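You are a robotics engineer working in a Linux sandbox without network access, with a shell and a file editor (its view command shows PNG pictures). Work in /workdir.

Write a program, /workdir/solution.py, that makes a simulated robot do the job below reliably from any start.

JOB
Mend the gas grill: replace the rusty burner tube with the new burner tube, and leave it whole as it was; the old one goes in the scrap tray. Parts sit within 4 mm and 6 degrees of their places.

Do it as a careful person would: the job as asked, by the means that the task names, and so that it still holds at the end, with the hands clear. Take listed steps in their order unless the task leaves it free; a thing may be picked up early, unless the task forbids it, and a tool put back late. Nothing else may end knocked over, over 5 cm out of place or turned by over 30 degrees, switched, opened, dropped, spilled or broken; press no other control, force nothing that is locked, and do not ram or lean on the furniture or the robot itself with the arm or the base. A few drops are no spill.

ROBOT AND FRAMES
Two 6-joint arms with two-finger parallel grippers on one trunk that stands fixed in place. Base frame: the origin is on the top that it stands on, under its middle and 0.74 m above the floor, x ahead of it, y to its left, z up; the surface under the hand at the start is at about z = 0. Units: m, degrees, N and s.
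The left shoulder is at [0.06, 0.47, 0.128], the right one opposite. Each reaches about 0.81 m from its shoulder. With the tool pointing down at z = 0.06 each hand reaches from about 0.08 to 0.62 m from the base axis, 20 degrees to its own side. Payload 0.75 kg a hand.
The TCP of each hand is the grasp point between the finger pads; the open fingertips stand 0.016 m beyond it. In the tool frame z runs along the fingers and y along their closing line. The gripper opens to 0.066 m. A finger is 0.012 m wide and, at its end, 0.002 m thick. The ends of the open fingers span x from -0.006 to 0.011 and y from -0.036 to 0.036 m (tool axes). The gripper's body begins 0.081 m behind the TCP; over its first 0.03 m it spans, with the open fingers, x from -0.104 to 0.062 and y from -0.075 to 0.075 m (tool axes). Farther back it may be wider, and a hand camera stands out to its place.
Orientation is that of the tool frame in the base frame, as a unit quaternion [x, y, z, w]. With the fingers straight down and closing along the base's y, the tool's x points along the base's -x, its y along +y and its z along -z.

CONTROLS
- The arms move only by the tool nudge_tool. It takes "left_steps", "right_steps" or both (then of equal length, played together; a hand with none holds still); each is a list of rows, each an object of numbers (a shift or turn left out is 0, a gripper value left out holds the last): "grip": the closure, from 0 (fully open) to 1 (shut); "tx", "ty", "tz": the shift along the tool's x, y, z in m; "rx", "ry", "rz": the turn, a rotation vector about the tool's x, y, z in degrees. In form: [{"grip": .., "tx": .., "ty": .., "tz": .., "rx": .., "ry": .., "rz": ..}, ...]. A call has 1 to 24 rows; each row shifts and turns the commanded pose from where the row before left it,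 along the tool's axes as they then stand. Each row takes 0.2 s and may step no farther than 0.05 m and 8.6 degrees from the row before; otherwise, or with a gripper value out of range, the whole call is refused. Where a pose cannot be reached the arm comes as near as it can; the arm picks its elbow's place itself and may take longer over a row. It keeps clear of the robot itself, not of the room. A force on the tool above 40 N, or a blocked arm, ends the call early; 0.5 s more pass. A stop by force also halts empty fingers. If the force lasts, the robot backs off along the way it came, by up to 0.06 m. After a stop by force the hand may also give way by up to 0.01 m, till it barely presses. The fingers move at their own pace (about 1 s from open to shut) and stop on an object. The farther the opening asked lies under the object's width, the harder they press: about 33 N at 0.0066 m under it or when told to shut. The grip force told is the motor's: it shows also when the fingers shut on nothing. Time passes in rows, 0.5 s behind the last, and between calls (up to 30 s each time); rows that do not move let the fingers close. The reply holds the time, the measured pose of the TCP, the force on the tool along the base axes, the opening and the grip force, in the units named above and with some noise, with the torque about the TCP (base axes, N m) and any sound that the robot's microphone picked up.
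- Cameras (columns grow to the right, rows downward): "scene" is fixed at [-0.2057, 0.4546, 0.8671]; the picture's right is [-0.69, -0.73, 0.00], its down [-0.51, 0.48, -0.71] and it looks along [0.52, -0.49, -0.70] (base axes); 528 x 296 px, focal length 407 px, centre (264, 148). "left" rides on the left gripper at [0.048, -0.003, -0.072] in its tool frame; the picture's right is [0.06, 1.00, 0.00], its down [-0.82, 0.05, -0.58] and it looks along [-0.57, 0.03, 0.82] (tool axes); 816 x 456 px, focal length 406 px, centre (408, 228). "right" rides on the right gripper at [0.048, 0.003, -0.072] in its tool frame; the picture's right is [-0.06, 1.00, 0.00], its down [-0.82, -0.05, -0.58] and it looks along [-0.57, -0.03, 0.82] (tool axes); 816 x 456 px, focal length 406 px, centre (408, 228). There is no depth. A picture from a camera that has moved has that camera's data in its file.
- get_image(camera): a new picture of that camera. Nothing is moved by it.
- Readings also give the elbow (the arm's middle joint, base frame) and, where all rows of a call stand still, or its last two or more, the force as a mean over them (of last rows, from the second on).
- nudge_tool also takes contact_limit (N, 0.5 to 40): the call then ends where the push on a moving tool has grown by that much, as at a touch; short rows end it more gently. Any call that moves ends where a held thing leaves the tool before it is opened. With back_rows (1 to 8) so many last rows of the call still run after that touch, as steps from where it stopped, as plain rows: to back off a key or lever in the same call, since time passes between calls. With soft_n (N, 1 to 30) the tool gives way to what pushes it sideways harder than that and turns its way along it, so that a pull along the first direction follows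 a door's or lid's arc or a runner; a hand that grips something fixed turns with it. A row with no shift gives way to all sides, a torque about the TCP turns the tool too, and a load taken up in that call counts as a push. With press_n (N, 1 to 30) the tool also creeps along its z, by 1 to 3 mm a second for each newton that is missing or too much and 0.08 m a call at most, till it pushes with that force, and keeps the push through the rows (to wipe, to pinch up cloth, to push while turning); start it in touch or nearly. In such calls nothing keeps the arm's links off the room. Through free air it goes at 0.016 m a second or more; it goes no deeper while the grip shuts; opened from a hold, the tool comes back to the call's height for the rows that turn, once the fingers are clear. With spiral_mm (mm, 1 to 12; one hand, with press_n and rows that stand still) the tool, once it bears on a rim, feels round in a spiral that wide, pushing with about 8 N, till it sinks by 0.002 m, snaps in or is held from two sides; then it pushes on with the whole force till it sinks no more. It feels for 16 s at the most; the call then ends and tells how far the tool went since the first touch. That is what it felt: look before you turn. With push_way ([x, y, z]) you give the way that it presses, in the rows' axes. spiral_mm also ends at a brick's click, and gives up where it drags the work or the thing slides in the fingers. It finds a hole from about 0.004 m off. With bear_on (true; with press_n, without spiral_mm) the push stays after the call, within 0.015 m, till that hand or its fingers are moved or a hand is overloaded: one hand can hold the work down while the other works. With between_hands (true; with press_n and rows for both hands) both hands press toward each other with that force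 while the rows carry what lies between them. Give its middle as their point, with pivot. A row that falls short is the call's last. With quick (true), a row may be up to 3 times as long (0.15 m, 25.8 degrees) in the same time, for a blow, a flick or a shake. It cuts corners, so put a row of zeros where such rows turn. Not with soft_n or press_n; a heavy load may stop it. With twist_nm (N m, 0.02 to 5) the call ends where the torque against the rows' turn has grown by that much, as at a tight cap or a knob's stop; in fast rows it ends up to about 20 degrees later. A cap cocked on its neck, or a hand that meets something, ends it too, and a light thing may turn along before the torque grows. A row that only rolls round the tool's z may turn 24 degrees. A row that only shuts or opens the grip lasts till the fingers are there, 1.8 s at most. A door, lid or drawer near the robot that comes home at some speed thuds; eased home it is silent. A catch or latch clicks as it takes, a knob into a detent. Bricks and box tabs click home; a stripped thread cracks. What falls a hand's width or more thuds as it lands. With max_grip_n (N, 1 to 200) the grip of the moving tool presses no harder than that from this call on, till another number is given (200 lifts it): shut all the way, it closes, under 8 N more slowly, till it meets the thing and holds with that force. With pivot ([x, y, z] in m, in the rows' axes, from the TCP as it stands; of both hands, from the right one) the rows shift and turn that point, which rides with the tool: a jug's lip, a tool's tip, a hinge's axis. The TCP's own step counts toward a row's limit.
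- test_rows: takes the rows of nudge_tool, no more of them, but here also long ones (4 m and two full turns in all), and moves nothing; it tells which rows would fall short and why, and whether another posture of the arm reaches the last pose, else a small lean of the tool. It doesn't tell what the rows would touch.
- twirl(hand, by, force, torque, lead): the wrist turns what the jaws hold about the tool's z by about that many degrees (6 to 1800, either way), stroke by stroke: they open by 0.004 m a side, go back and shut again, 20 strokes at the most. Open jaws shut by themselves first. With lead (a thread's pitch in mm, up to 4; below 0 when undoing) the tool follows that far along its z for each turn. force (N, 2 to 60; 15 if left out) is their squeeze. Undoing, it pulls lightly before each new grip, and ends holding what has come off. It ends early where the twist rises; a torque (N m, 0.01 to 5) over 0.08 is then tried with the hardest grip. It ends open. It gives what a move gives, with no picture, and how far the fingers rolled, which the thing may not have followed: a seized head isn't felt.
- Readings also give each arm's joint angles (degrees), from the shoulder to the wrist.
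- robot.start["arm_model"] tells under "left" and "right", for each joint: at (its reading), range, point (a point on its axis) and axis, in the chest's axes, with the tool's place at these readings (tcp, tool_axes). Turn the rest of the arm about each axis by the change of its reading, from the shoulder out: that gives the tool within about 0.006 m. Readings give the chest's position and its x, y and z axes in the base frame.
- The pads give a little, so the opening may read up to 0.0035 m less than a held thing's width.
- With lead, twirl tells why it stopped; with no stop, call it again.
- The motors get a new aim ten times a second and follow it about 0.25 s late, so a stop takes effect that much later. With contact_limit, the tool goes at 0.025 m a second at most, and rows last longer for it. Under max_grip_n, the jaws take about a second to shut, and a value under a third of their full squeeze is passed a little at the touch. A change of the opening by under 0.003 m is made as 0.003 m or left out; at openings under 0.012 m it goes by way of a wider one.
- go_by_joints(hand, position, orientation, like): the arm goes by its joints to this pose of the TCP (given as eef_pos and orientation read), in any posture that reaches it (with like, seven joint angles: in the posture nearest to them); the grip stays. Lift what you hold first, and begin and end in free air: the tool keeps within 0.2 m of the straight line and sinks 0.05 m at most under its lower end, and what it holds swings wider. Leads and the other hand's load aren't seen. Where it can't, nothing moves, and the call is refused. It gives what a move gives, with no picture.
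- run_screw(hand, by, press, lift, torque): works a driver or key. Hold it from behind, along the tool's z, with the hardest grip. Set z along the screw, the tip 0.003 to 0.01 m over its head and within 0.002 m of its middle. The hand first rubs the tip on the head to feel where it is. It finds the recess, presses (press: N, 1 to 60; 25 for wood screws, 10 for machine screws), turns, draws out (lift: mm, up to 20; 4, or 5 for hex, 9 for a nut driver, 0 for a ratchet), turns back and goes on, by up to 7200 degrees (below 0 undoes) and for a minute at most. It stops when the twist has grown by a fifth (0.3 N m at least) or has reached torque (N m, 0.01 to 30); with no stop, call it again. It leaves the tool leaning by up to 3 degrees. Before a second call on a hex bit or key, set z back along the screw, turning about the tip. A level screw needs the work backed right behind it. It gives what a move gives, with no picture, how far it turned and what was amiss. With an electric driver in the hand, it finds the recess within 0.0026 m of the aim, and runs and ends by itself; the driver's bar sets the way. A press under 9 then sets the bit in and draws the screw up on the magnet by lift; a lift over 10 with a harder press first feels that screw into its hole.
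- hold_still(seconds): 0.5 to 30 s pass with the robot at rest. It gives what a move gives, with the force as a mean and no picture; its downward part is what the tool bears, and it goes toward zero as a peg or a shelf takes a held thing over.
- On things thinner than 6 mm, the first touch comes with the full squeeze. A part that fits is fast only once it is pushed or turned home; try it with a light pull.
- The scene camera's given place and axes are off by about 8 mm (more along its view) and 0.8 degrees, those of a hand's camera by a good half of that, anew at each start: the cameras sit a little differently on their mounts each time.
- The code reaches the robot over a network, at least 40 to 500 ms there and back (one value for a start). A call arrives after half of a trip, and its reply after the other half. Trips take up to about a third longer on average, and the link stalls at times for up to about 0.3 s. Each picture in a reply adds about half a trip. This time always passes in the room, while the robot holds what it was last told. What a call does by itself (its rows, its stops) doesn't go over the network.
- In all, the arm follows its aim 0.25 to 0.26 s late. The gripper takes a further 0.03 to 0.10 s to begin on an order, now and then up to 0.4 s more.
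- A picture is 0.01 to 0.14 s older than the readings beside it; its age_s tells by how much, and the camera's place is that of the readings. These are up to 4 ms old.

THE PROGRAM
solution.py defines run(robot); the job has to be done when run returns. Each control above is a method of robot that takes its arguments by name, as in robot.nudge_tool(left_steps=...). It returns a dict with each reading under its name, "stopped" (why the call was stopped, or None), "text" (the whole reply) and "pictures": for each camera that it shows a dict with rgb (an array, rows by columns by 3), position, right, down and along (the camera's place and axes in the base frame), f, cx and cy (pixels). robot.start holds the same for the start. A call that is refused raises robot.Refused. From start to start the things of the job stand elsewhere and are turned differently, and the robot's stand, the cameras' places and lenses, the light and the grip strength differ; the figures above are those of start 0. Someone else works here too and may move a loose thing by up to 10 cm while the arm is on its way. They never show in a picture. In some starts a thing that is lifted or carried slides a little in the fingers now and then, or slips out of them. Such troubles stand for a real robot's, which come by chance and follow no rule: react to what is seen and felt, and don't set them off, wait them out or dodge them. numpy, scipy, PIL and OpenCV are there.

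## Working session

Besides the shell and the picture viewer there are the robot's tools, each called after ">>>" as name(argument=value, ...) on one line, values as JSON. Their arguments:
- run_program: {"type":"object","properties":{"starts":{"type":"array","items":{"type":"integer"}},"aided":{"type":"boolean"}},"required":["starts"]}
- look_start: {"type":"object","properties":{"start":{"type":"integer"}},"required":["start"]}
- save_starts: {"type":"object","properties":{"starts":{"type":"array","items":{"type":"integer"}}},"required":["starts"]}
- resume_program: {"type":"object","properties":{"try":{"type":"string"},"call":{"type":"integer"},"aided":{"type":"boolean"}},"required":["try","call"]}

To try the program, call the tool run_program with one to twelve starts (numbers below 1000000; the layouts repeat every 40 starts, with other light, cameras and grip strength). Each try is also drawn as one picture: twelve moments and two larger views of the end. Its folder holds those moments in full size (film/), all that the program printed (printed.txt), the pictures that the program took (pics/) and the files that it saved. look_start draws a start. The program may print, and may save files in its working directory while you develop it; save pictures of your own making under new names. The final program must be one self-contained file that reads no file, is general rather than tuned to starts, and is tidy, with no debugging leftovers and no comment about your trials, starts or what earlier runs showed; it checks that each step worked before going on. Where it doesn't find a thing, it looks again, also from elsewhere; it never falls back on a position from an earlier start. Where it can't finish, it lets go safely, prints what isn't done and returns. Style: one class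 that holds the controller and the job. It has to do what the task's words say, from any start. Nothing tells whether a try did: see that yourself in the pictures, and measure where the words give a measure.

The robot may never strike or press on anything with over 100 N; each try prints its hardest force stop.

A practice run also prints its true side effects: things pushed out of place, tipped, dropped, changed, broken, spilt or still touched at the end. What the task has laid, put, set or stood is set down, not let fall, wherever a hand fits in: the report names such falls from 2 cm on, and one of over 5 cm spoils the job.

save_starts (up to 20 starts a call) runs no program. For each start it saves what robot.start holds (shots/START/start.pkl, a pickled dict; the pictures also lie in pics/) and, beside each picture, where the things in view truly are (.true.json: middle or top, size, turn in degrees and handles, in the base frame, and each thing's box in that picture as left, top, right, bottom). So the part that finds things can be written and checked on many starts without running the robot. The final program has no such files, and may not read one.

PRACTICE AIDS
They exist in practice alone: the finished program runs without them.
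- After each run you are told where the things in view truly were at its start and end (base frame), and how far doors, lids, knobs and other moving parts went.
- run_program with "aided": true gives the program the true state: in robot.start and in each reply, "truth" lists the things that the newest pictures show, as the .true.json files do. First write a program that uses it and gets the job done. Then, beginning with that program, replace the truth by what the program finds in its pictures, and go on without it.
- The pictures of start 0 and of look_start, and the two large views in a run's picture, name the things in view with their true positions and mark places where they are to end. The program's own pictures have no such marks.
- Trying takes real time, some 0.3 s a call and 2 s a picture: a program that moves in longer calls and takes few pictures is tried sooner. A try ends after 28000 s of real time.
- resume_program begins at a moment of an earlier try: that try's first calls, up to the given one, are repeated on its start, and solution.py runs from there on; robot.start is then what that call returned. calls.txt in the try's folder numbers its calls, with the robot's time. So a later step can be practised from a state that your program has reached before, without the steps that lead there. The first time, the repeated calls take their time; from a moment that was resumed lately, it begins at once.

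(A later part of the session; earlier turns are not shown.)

View /workdir/dev/a.png

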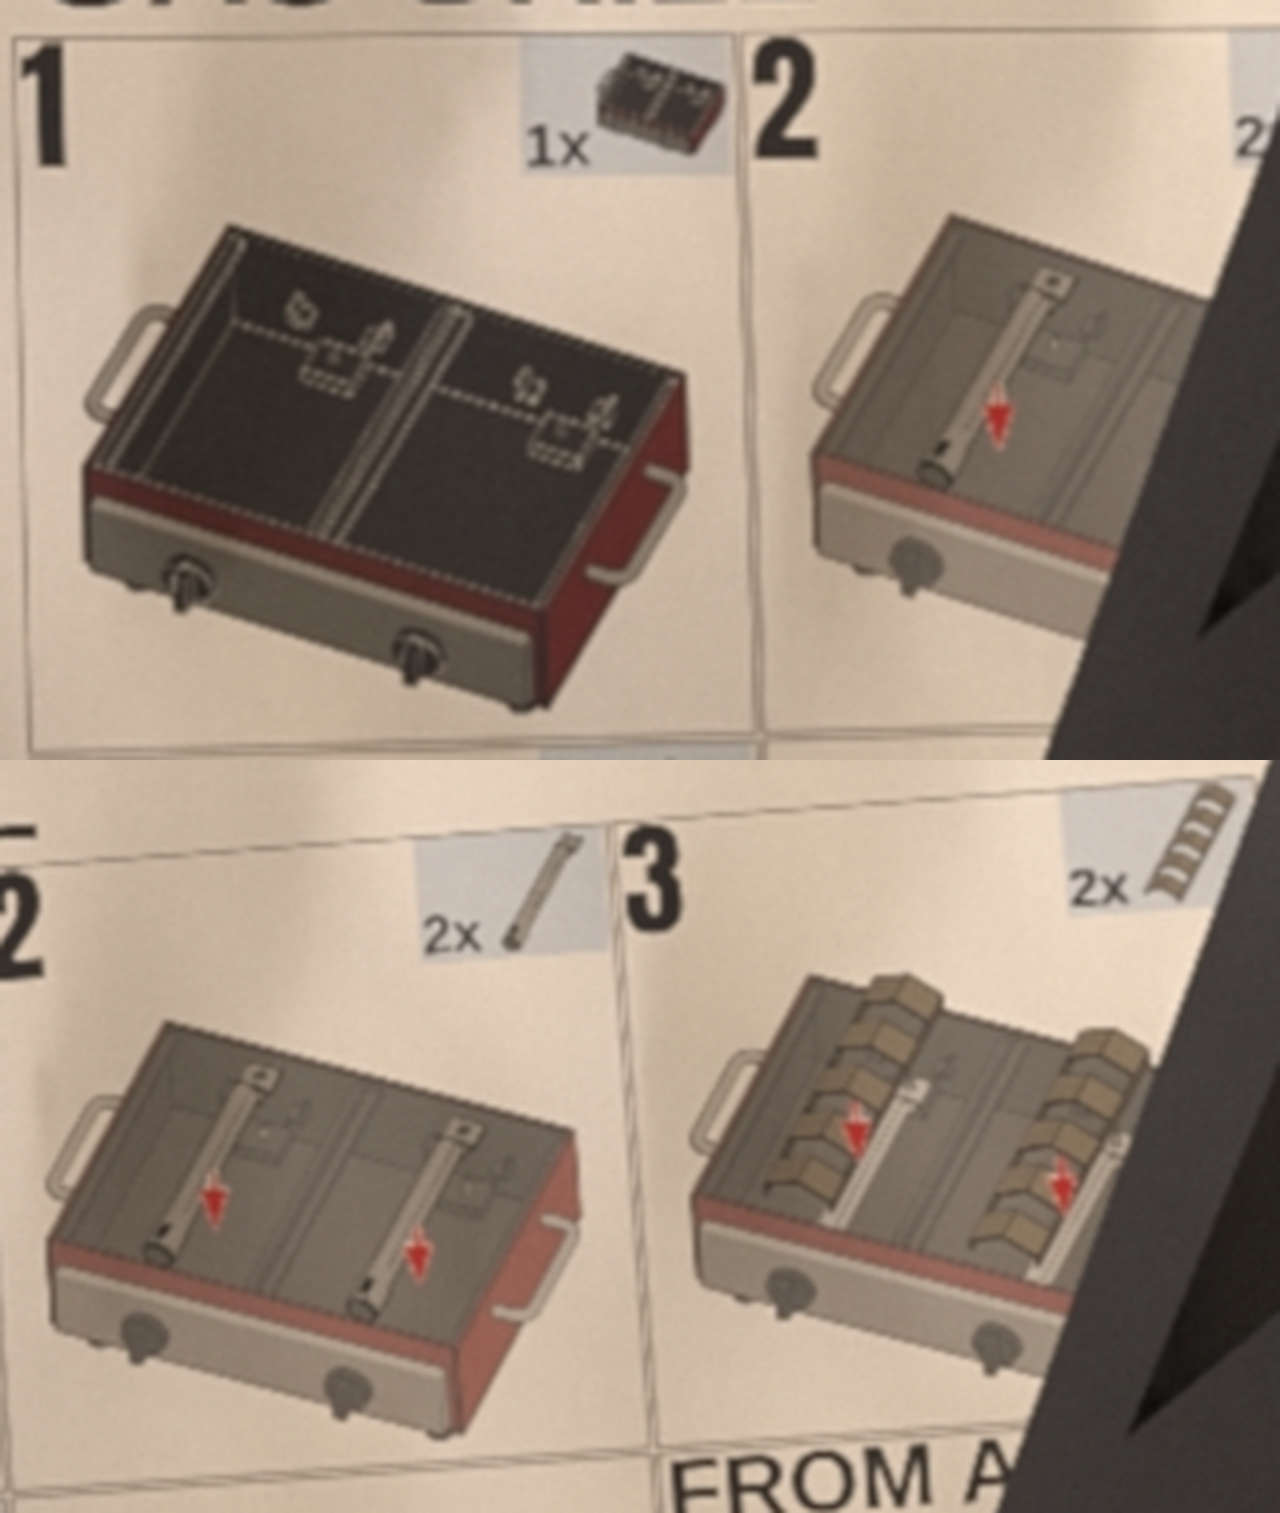

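```bash
cd /workdir && cat > dev/explib.py <<'EOF'
import numpy as np, pickle, time
from scipy.spatial.transform import Rotation as Rot
def T_(p,R=None):
    T=np.eye(4); T[:3,3]=p
    if R is not None: T[:3,:3]=R.as_matrix() if isinstance(R,Rot) else R
    return T
def pose(r,h): return T_(r[h+'_eef_pos'], Rot.from_quat(r[h+'_orientation']))
def down(yaw,pitch=0,roll=0): return (Rot.from_euler('z',yaw,degrees=True)*Rot.from_euler('y',-pitch,degrees=True)*Rot.from_euler('x',roll,degrees=True)*Rot.from_quat([0,1,0,0])).as_matrix()
def Rz(a): return Rot.from_euler('z',a,degrees=True).as_matrix()
class X:
    def __init__(s,robot):
        s.robot=robot; s.r=robot.start; s.log=[]
        s.cmd={h:pose(s.r,h) for h in ('left','right')}
    def extra(s,r):
        return [l for l in r['text'].split('\n') if not l.startswith(('t:','left_','right_','chest','left joints','right joints'))]
    def move(s,h,T,step=0.03,grip=None,**kw):
        T0=s.cmd[h]; R0=Rot.from_matrix(T0[:3,:3]); R=Rot.from_matrix(T[:3,:3]); d=T[:3,3]-T0[:3,3]
        rv=(R0.inv()*R).as_rotvec()
        n=int(max(1,np.ceil(np.linalg.norm(d)/step),np.ceil(np.degrees(np.linalg.norm(rv))/8)))
        rows=[]
        for i in range(n):
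            Ri=R0*Rot.from_rotvec(rv*i/n)
            t=Ri.inv().apply(d/n); w=np.degrees(rv/n)
            rows.append(dict(tx=t[0],ty=t[1],tz=t[2],rx=w[0],ry=w[1],rz=w[2]))
        if grip is not None: rows[0]['grip']=grip
        for k in range(0,n,24):
            r=s.robot.nudge_tool(**{h+'_steps':rows[k:k+24]},**kw)
            if r['stopped']: break
        s.r=r; s.cmd[h]=T.copy()
        M=pose(r,h); e=M[:3,3]-T[:3,3]; er=np.degrees(Rot.from_matrix(M[:3,:3]@T[:3,:3].T).as_rotvec())
        print(h,'t',r['t'],'to',np.round(T[:3,3],3),'err',np.round(e*1e3,1),np.round(er,1),'F',r[h+'_ft_force'],'op',r[h+'_opening'],r[h+'_grip_force'],r['stopped'],s.extra(r))
        if r['stopped'] or np.linalg.norm(e)>0.02 or np.linalg.norm(er)>4: s.cmd[h]=M
        return r
    def grip(s,h,g,**kw):
        r=s.robot.nudge_tool(**{h+'_steps':[dict(grip=g)]},**kw); s.r=r
        print(h,'grip',g,'t',r['t'],'op',r[h+'_opening'],r[h+'_grip_force'],'F',r[h+'_ft_force'],r['stopped'],s.extra(r))
        return r
    def snap(s,c):
        r=s.robot.get_image(camera=c); e=dict(r['pictures'][c]); e['cam']=c; e['truth']=r.get('truth'); e['r']={k:v for k,v in s.r.items() if k not in('pictures','truth')}
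        s.log.append(e); print('snap',len(s.log)-1,c); return e
    def save(s): pickle.dump(s.log,open('log.pkl','wb'))
    def thing(s,name,f=lambda t:True):
        tr=s.robot.start['truth']
        tr=tr['things'] if isinstance(tr,dict) else tr
        return [t for t in tr if t['name']==name and 'centre' in t and f(t)]
EOF
cat > dev/e1.py <<'EOF'
def run(robot):
    x=X(robot)
    print(robot.start['truth'])
    g=x.thing('gas grill')[0]
    G=T_([g['centre'][0],g['centre'][1],0],Rz(g['yaw']))@T_([0,0.018,0])
    def go(p,yaw,pitch=0,roll=0): x.move('left',G@T_(p,down(yaw,pitch,roll)))
    x.move('right',T_([0.25,-0.5,0.3],down(0)))
    go([0.0,-0.10,0.32],90,0); x.snap('left')
    x.grip('left',1); x.snap('left'); x.grip('left',0.55); x.snap('left'); x.grip('left',0)
    go([0.0,-0.04,0.32],90,-15); x.snap('left')
    go([0.0,-0.22,0.22],90,15); x.snap('left')
    go([0.084,-0.12,0.22],90,0); x.snap('left')
    go([0.084,-0.03,0.20],90,-10); x.snap('left')
    go([0.084,0.02,0.18],90,0); x.snap('left')
    go([0.084,0.0,0.22],135,0); x.snap('left')
    go([0.16,0.0,0.25],180,0); x.snap('left')
    go([0.084,0.0,0.18],180,0); x.snap('left')
    go([0.0,0.0,0.22],180,0); x.snap('left')
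    go([0.0,0.0,0.22],90,0)
    go([-0.084,-0.03,0.20],90,-10); x.snap('left')
    go([-0.16,0.0,0.28],0,0); x.snap('left')
    go([0.0,0.0,0.22],0,0); x.snap('left')
    go([0.084,0.0,0.18],0,0); x.snap('left')
    go([0.084,0.04,0.22],-70,0); x.snap('left')
    x.snap('scene')
    x.save()
EOF
cat dev/explib.py dev/e1.py > solution.py
```

```text
(no output)
```

>>> run_program(starts=[32], aided=true)

```text
start 32: the program ran to its end; ended at 36 s after 38 calls; force stops 0; side effects: none; picture: runs/005_start32/film.png
truly, at the start (base frame, m): gas grill middle [0.348, 0.244, 0.064], turned -115.0 degrees; burner tube middle [0.404, 0.311, 0.058], turned -115.0 degrees; heat shield middle [0.4, 0.312, 0.088], turned -115.0 degrees; grill grate middle [0.4, 0.312, 0.116], turned -115.0 degrees; burner tube middle [0.195, -0.123, 0.013], turned -87.0 degrees; heat shield middle [0.33, 0.16, 0.088], turned -115.0 degrees; grill grate middle [0.329, 0.16, 0.116], turned -115.0 degrees; rusty burner tube middle [0.333, 0.158, 0.058], turned -115.0 degrees; scrap tray top [0.3, -0.235, 0.004], turned -90.0 degrees; scrap tray middle [0.3, -0.235, 0.014], turned -90.0 degrees; leaflet middle [0.573, -0.229, 0.133], turned -91.0 degrees
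truly, at the end (base frame, m): gas grill middle [0.348, 0.244, 0.064], turned -115.0 degrees; burner tube middle [0.404, 0.311, 0.058], turned -115.0 degrees; heat shield middle [0.4, 0.312, 0.088], turned -115.0 degrees; grill grate middle [0.4, 0.312, 0.116], turned -115.0 degrees; burner tube middle [0.195, -0.123, 0.013], turned -87.0 degrees; heat shield middle [0.33, 0.16, 0.088], turned -115.0 degrees; grill grate middle [0.329, 0.16, 0.116], turned -115.0 degrees; rusty burner tube middle [0.333, 0.158, 0.058], turned -115.0 degrees; scrap tray top [0.3, -0.235, 0.004], turned -90.0 degrees; scrap tray middle [0.3, -0.235, 0.014], turned -90.0 degrees; leaflet middle [0.573, -0.229, 0.133], turned -91.0 degrees
 'yaw': -90.0, 'tilt': 0, 'foot_top_z': [0.0, 0.028]}, {'name': 'leaflet', 'centre': [0.573, -0.229, 0.133], 'size': [0.42, 0.193, 0.265], 'yaw': -91.0, 'tilt': 0, 'foot_top_z': [0.0, 0.265]}]
right t 1.2 to [ 0.25 -0.5   0.3 ] err [0.8 1.7 0.7] [ 0.   0.  -0.1] F [0.6, 0.3, 1.8] op 0.066 0.2 None []
left t 2.6 to [0.274 0.279 0.32 ] err [ 2.  -3.1 -1.4] [-0.1  0.1  0. ] F [2.5, -2.2, 1.3] op 0.066 0.1 None []
snap 0 left
left grip 1 t 4.3 op 0.0 16.0 F [2.2, -2.3, 1.0] None []
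snap 1 left
left grip 0.55 t 5.7 op 0.03 0.1 F [1.7, -1.4, 1.6] None []
snap 2 left
left grip 0 t 7.0 op 0.066 0.0 F [1.3, -2.3, 0.5] None []
left t 8.2 to [0.328 0.253 0.32 ] err [-2.6  0.8  0.1] [ 0.1 -0.3 -0.1] F [-2.2, 0.8, -2.3] op 0.066 0.0 None []
snap 3 left
left t 10.3 to [0.165 0.329 0.22 ] err [-0.3 -0.3  0.3] [-0.5  0.   0.1] F [0.2, -1.6, 1.1] op 0.066 0.1 None []
snap 4 left
left t 12.0 to [0.22  0.211 0.22 ] err [-0.5  0.8 -2. ] [ 0.3 -0.4 -0.1] F [-1.4, 1.8, -1.6] op 0.066 0.0 None []
snap 5 left
left t 13.5 to [0.302 0.173 0.2  ] err [0.5 0.7 0.4] [ 0.2 -0.3  0.2] F [-1.9, 2.4, -1.3] op 0.066 0.1 None []
snap 6 left
left t 14.7 to [0.347 0.152 0.18 ] err [-3.9 -0.5  1.7] [ 0.4  0.7 -0.1] F [-3.1, 2.2, -0.4] op 0.066 0.0 None []
snap 7 left
left t 16.6 to [0.329 0.16  0.22 ] err [ 1.9 -0.3 -9.8] [ 1.   0.9 -0.3] F [1.7, -0.4, -2.7] op 0.066 0.0 None []
snap 8 left
left t 18.6 to [0.297 0.091 0.25 ] err [1.  1.6 0.8] [ 0.   0.  -0.3] F [-2.9, 4.3, -3.2] op 0.066 0.2 None []
snap 9 left
left t 20.1 to [0.329 0.16  0.18 ] err [ 0.5 -3.3 -5. ] [0.8 0.7 0.3] F [3.3, -2.5, 0.5] op 0.066 0.1 None []
snap 10 left
left t 21.7 to [0.364 0.236 0.22 ] err [ 1.1 -1.6 -7.5] [0.5 0.7 0.3] F [1.2, -0.7, -1.2] op 0.066 0.0 None []
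snap 11 left
left t 24.8 to [0.364 0.236 0.22 ] err [ 0.4 -0.6 -5.9] [0.5 0.8 0.3] F [1.4, -0.4, -0.2] op 0.066 0.1 None []
left t 26.2 to [0.373 0.325 0.2  ] err [ 2.6 -3.7  0.2] [-0.4  0.1  0. ] F [2.8, -1.0, 0.5] op 0.066 0.2 None []
snap 12 left
left t 29.4 to [0.432 0.381 0.28 ] err [-0.9  0.7 -1.1] [-0.2 -0.1  0.2] F [-3.3, 0.8, -2.2] op 0.066 0.1 None []
snap 13 left
left t 31.3 to [0.364 0.236 0.22 ] err [-0.7 -1.3  5.3] [-0.4 -0.2 -0.2] F [0.5, -1.1, 1.3] op 0.066 0.1 None []
snap 14 left
left t 32.8 to [0.329 0.16  0.18 ] err [-0.6  1.2  2.4] [-0.1  0.1 -0.1] F [-1.3, 0.9, 0.3] op 0.066 0.0 None []
snap 15 left
left t 35.3 to [0.365 0.143 0.22 ] err [-1.2 -0.2 -0.6] [0.2 0.2 0.3] F [-2.4, 2.7, -2.0] op 0.066 0.0 None []
snap 16 left
snap 17 scene
```

```bash
cd /workdir && cat > dev/lm.py <<'EOF'
import sys,pickle,glob
from PIL import Image, ImageDraw
import numpy as np
# usage: lm.py run cols scale idx...
run=glob.glob(f'/workdir/runs/{sys.argv[1]}*')[0]; cols=int(sys.argv[2]); sc=float(sys.argv[3])
log=pickle.load(open(run+'/log.pkl','rb'))
idx=[int(a) for a in sys.argv[4:] if not a.startswith('g')] or range(len(log))
gam=[float(a[1:]) for a in sys.argv[4:] if a.startswith('g')]
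w,h=int(816*sc),int(456*sc)
M=Image.new('RGB',(w*cols,h*((len(idx)+cols-1)//cols)))
for k,i in enumerate(idx):
    a=log[i]['rgb']
    if gam: a=(255*(a/255.)**gam[0]).astype(np.uint8)
    im=Image.fromarray(a)
    if log[i]['cam']!='scene': im=im.rotate(180)
    im=im.resize((w,h),Image.LANCZOS); ImageDraw.Draw(im).text((3,3),str(i),fill=(255,0,255))
    M.paste(im,((k%cols)*w,(k//cols)*h))
M.save('/workdir/dev/a.png')
EOF
python3 dev/lm.py 005 2 1 0 1 2 3 4 5 6 7 && cp dev/a.png dev/b.png;  python3 dev/lm.py 005 2 1 8 9 10 11 12 14 15 16
```

```text
(no output)
```

View /workdir/dev/b.png

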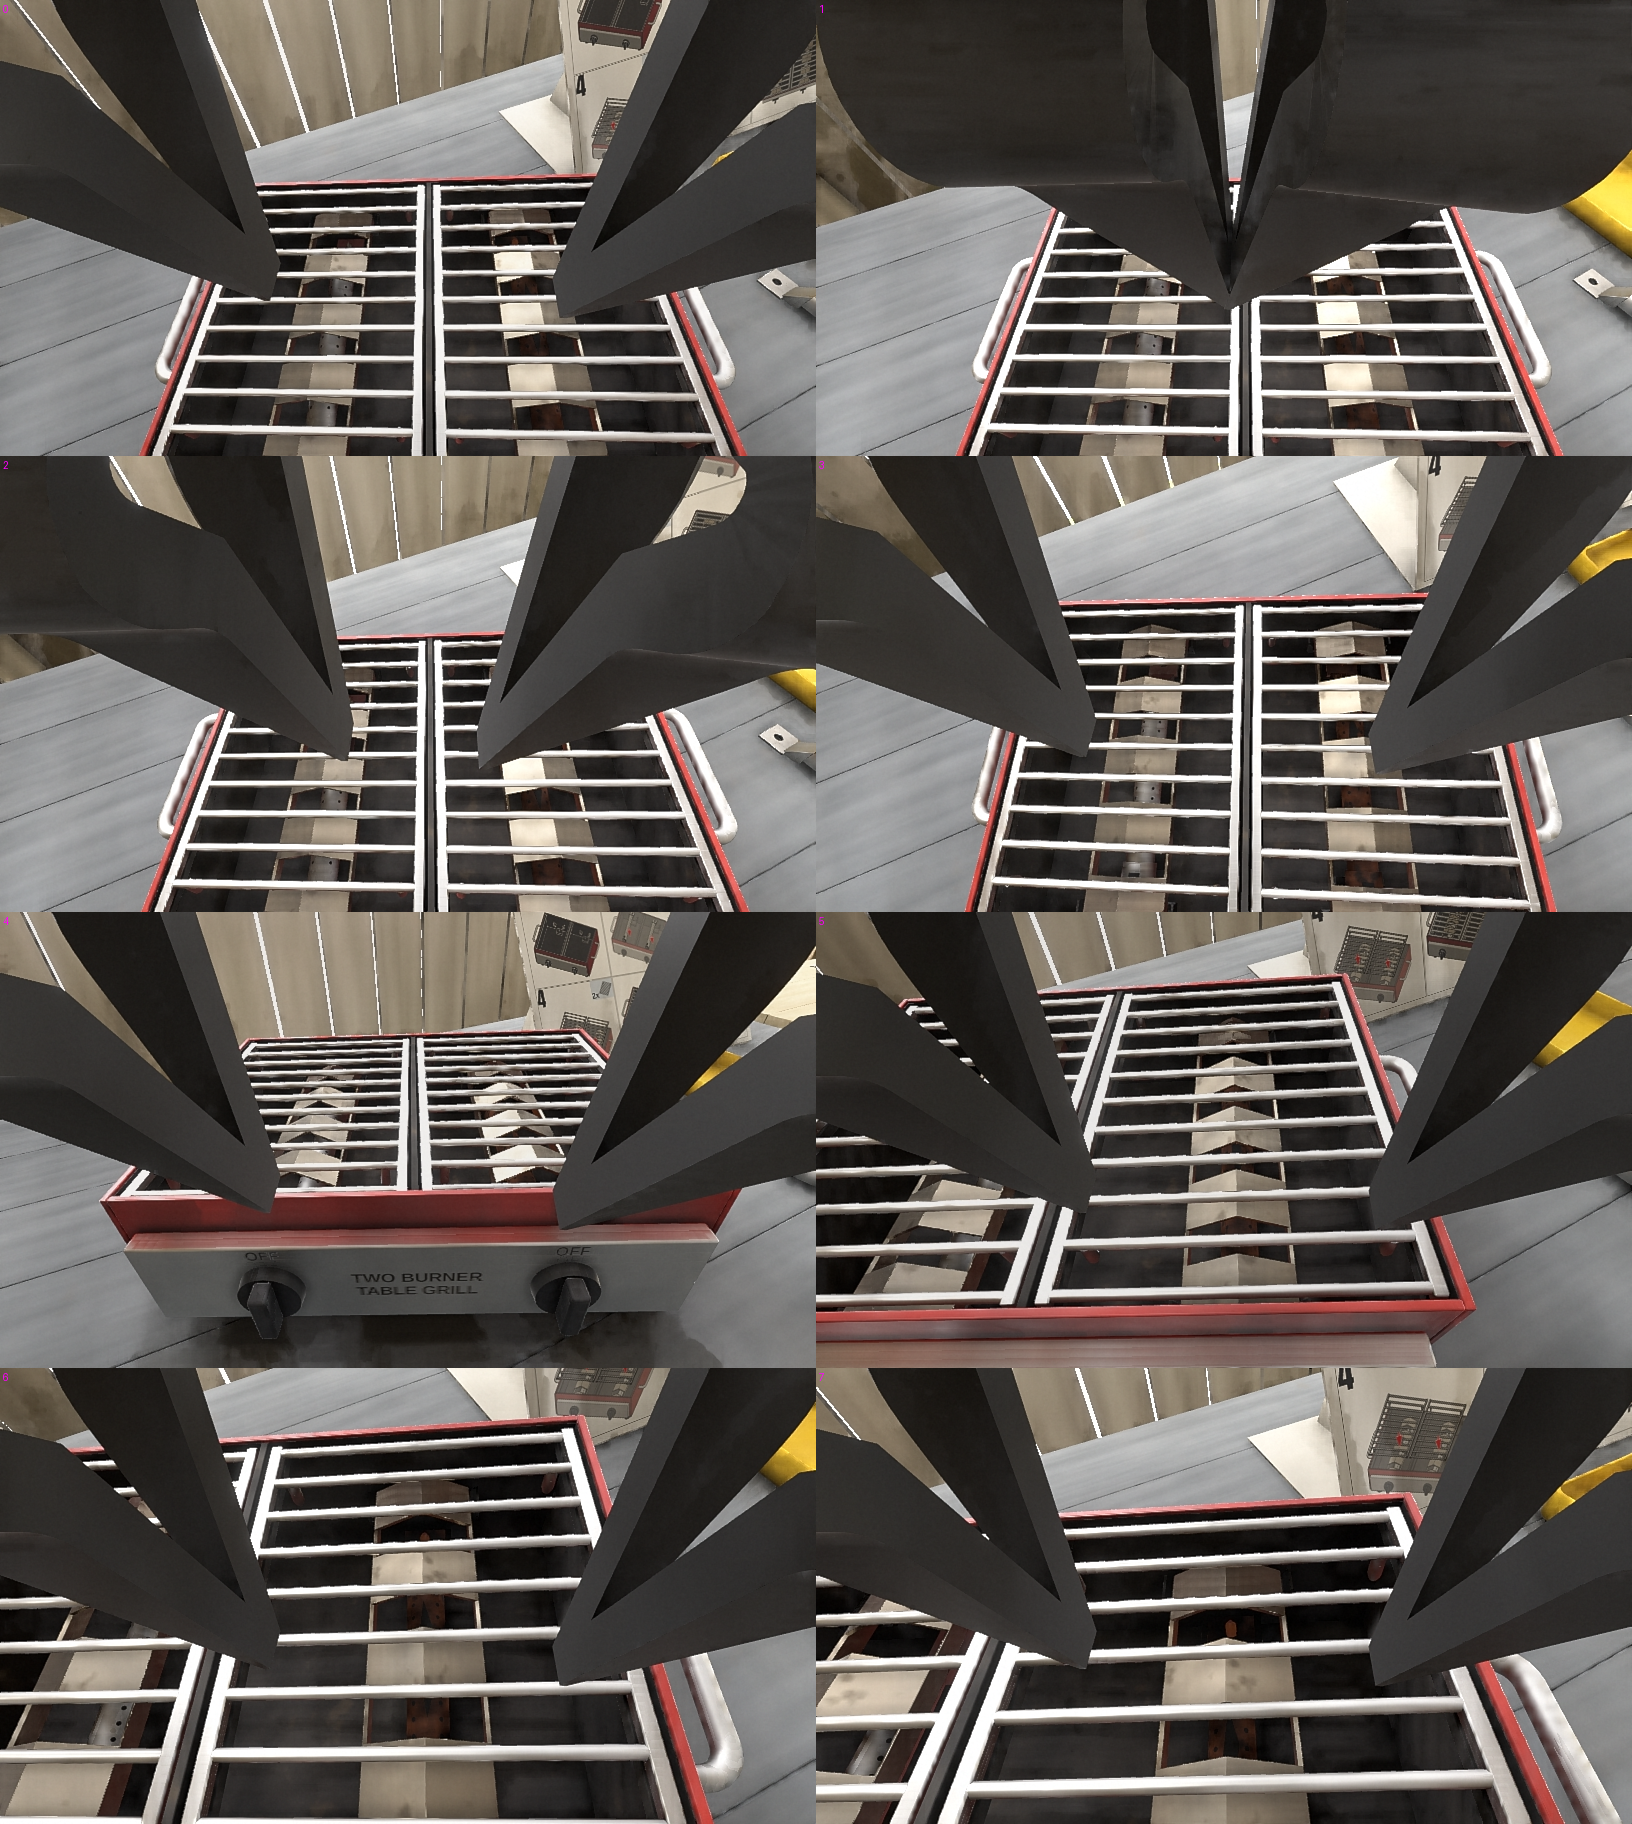

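View /workdir/dev/a.png

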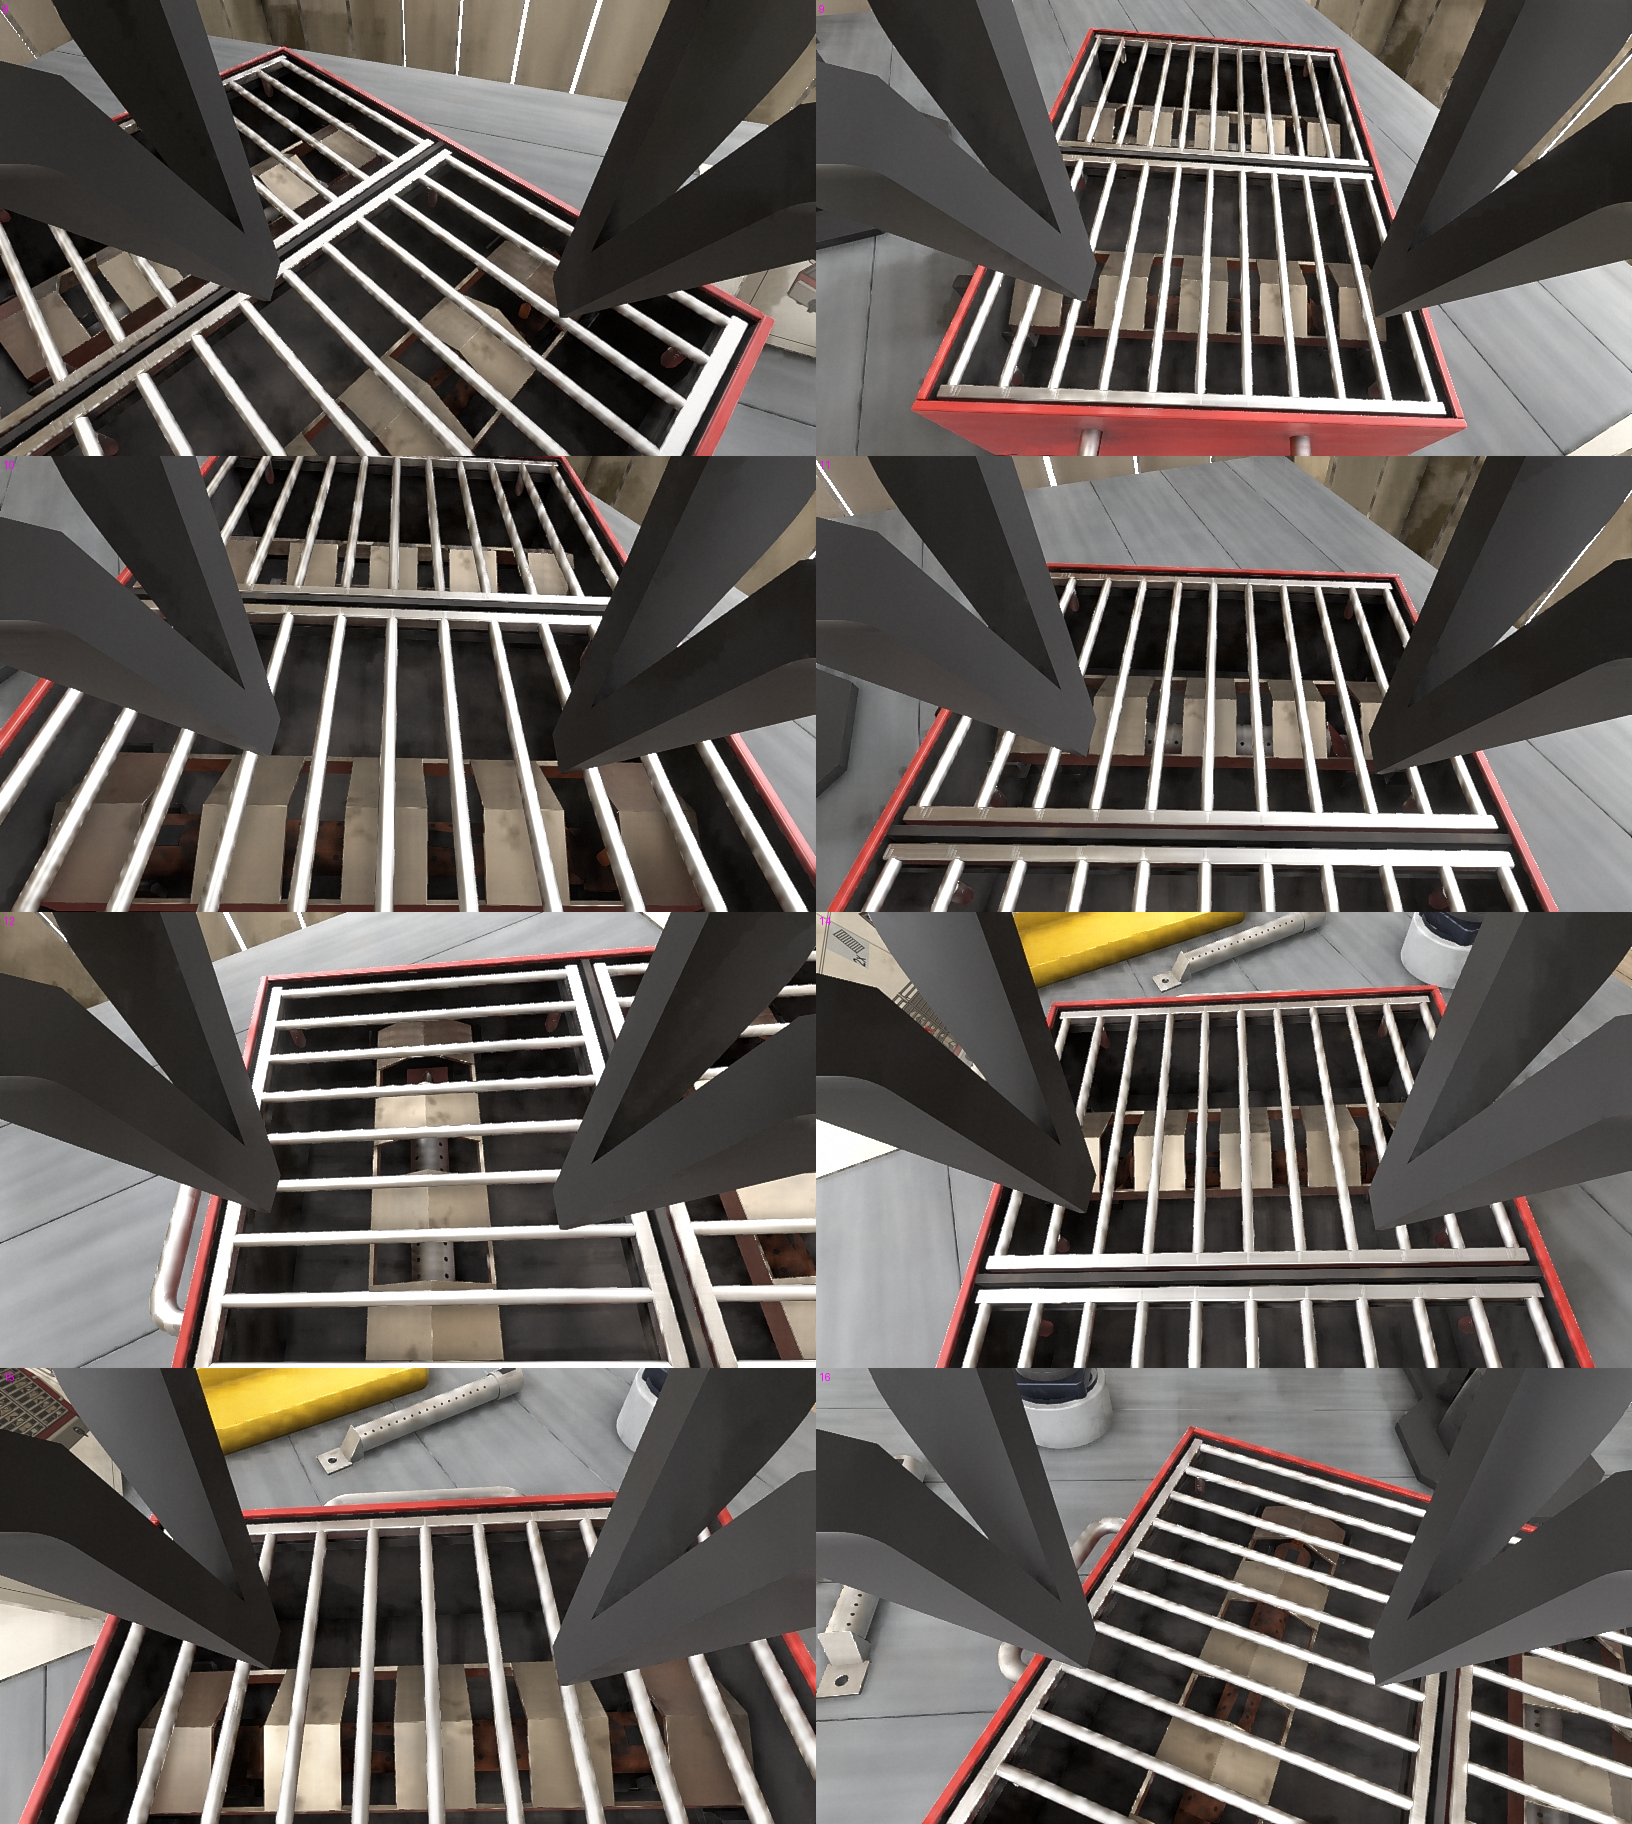

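```bash
cd /workdir && cat > dev/crop.py <<'EOF'
import sys,pickle,glob
from PIL import Image, ImageDraw
import numpy as np
# usage: crop.py cols size spec...   spec = run:idx:x0:y0:x1:y1[:gamma]  (upright pixel coords)
cols=int(sys.argv[1]); W=int(sys.argv[2]); ims=[]
for sp in sys.argv[3:]:
    a=sp.split(':'); log=pickle.load(open(glob.glob(f'/workdir/runs/{a[0]}*')[0]+'/log.pkl','rb')); e=log[int(a[1])]
    x0,y0,x1,y1=map(int,a[2:6]); im=e['rgb']
    if len(a)>6: im=(255*(im/255.)**float(a[6])).astype(np.uint8)
    if e['cam']!='scene': im=im[::-1,::-1]
    k=W/(x1-x0); im=Image.fromarray(np.ascontiguousarray(im[y0:y1,x0:x1])).resize((W,int((y1-y0)*k)),Image.BICUBIC); d=ImageDraw.Draw(im)
    st=10 if x1-x0<=130 else 20 if x1-x0<=260 else 50
    for x in range((x0//st+1)*st,x1,st): d.line([((x-x0)*k,0),((x-x0)*k,6)],fill=(0,255,0)); d.text(((x-x0)*k+2,6),str(x),fill=(0,255,0))
    for y in range((y0//st+1)*st,y1,st): d.line([(0,(y-y0)*k),(6,(y-y0)*k)],fill=(0,255,0)); d.text((8,(y-y0)*k-4),str(y),fill=(0,255,0))
    ims.append(im)
H=max(i.height for i in ims); M=Image.new('RGB',(W*cols,H*((len(ims)+cols-1)//cols)))
for k,i in enumerate(ims): M.paste(i,((k%cols)*W,(k//cols)*H))
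M.save('/workdir/dev/a.png')
EOF
python3 dev/crop.py 2 800 005:11:40:310:240:450:0.7 005:5:500:290:700:430:0.7 005:15:300:0:550:150:0.8 005:7:330:180:530:320:0.5 005:0:180:200:380:340:0.6 005:0:500:200:700:340:0.6
```

```text
(no output)
```

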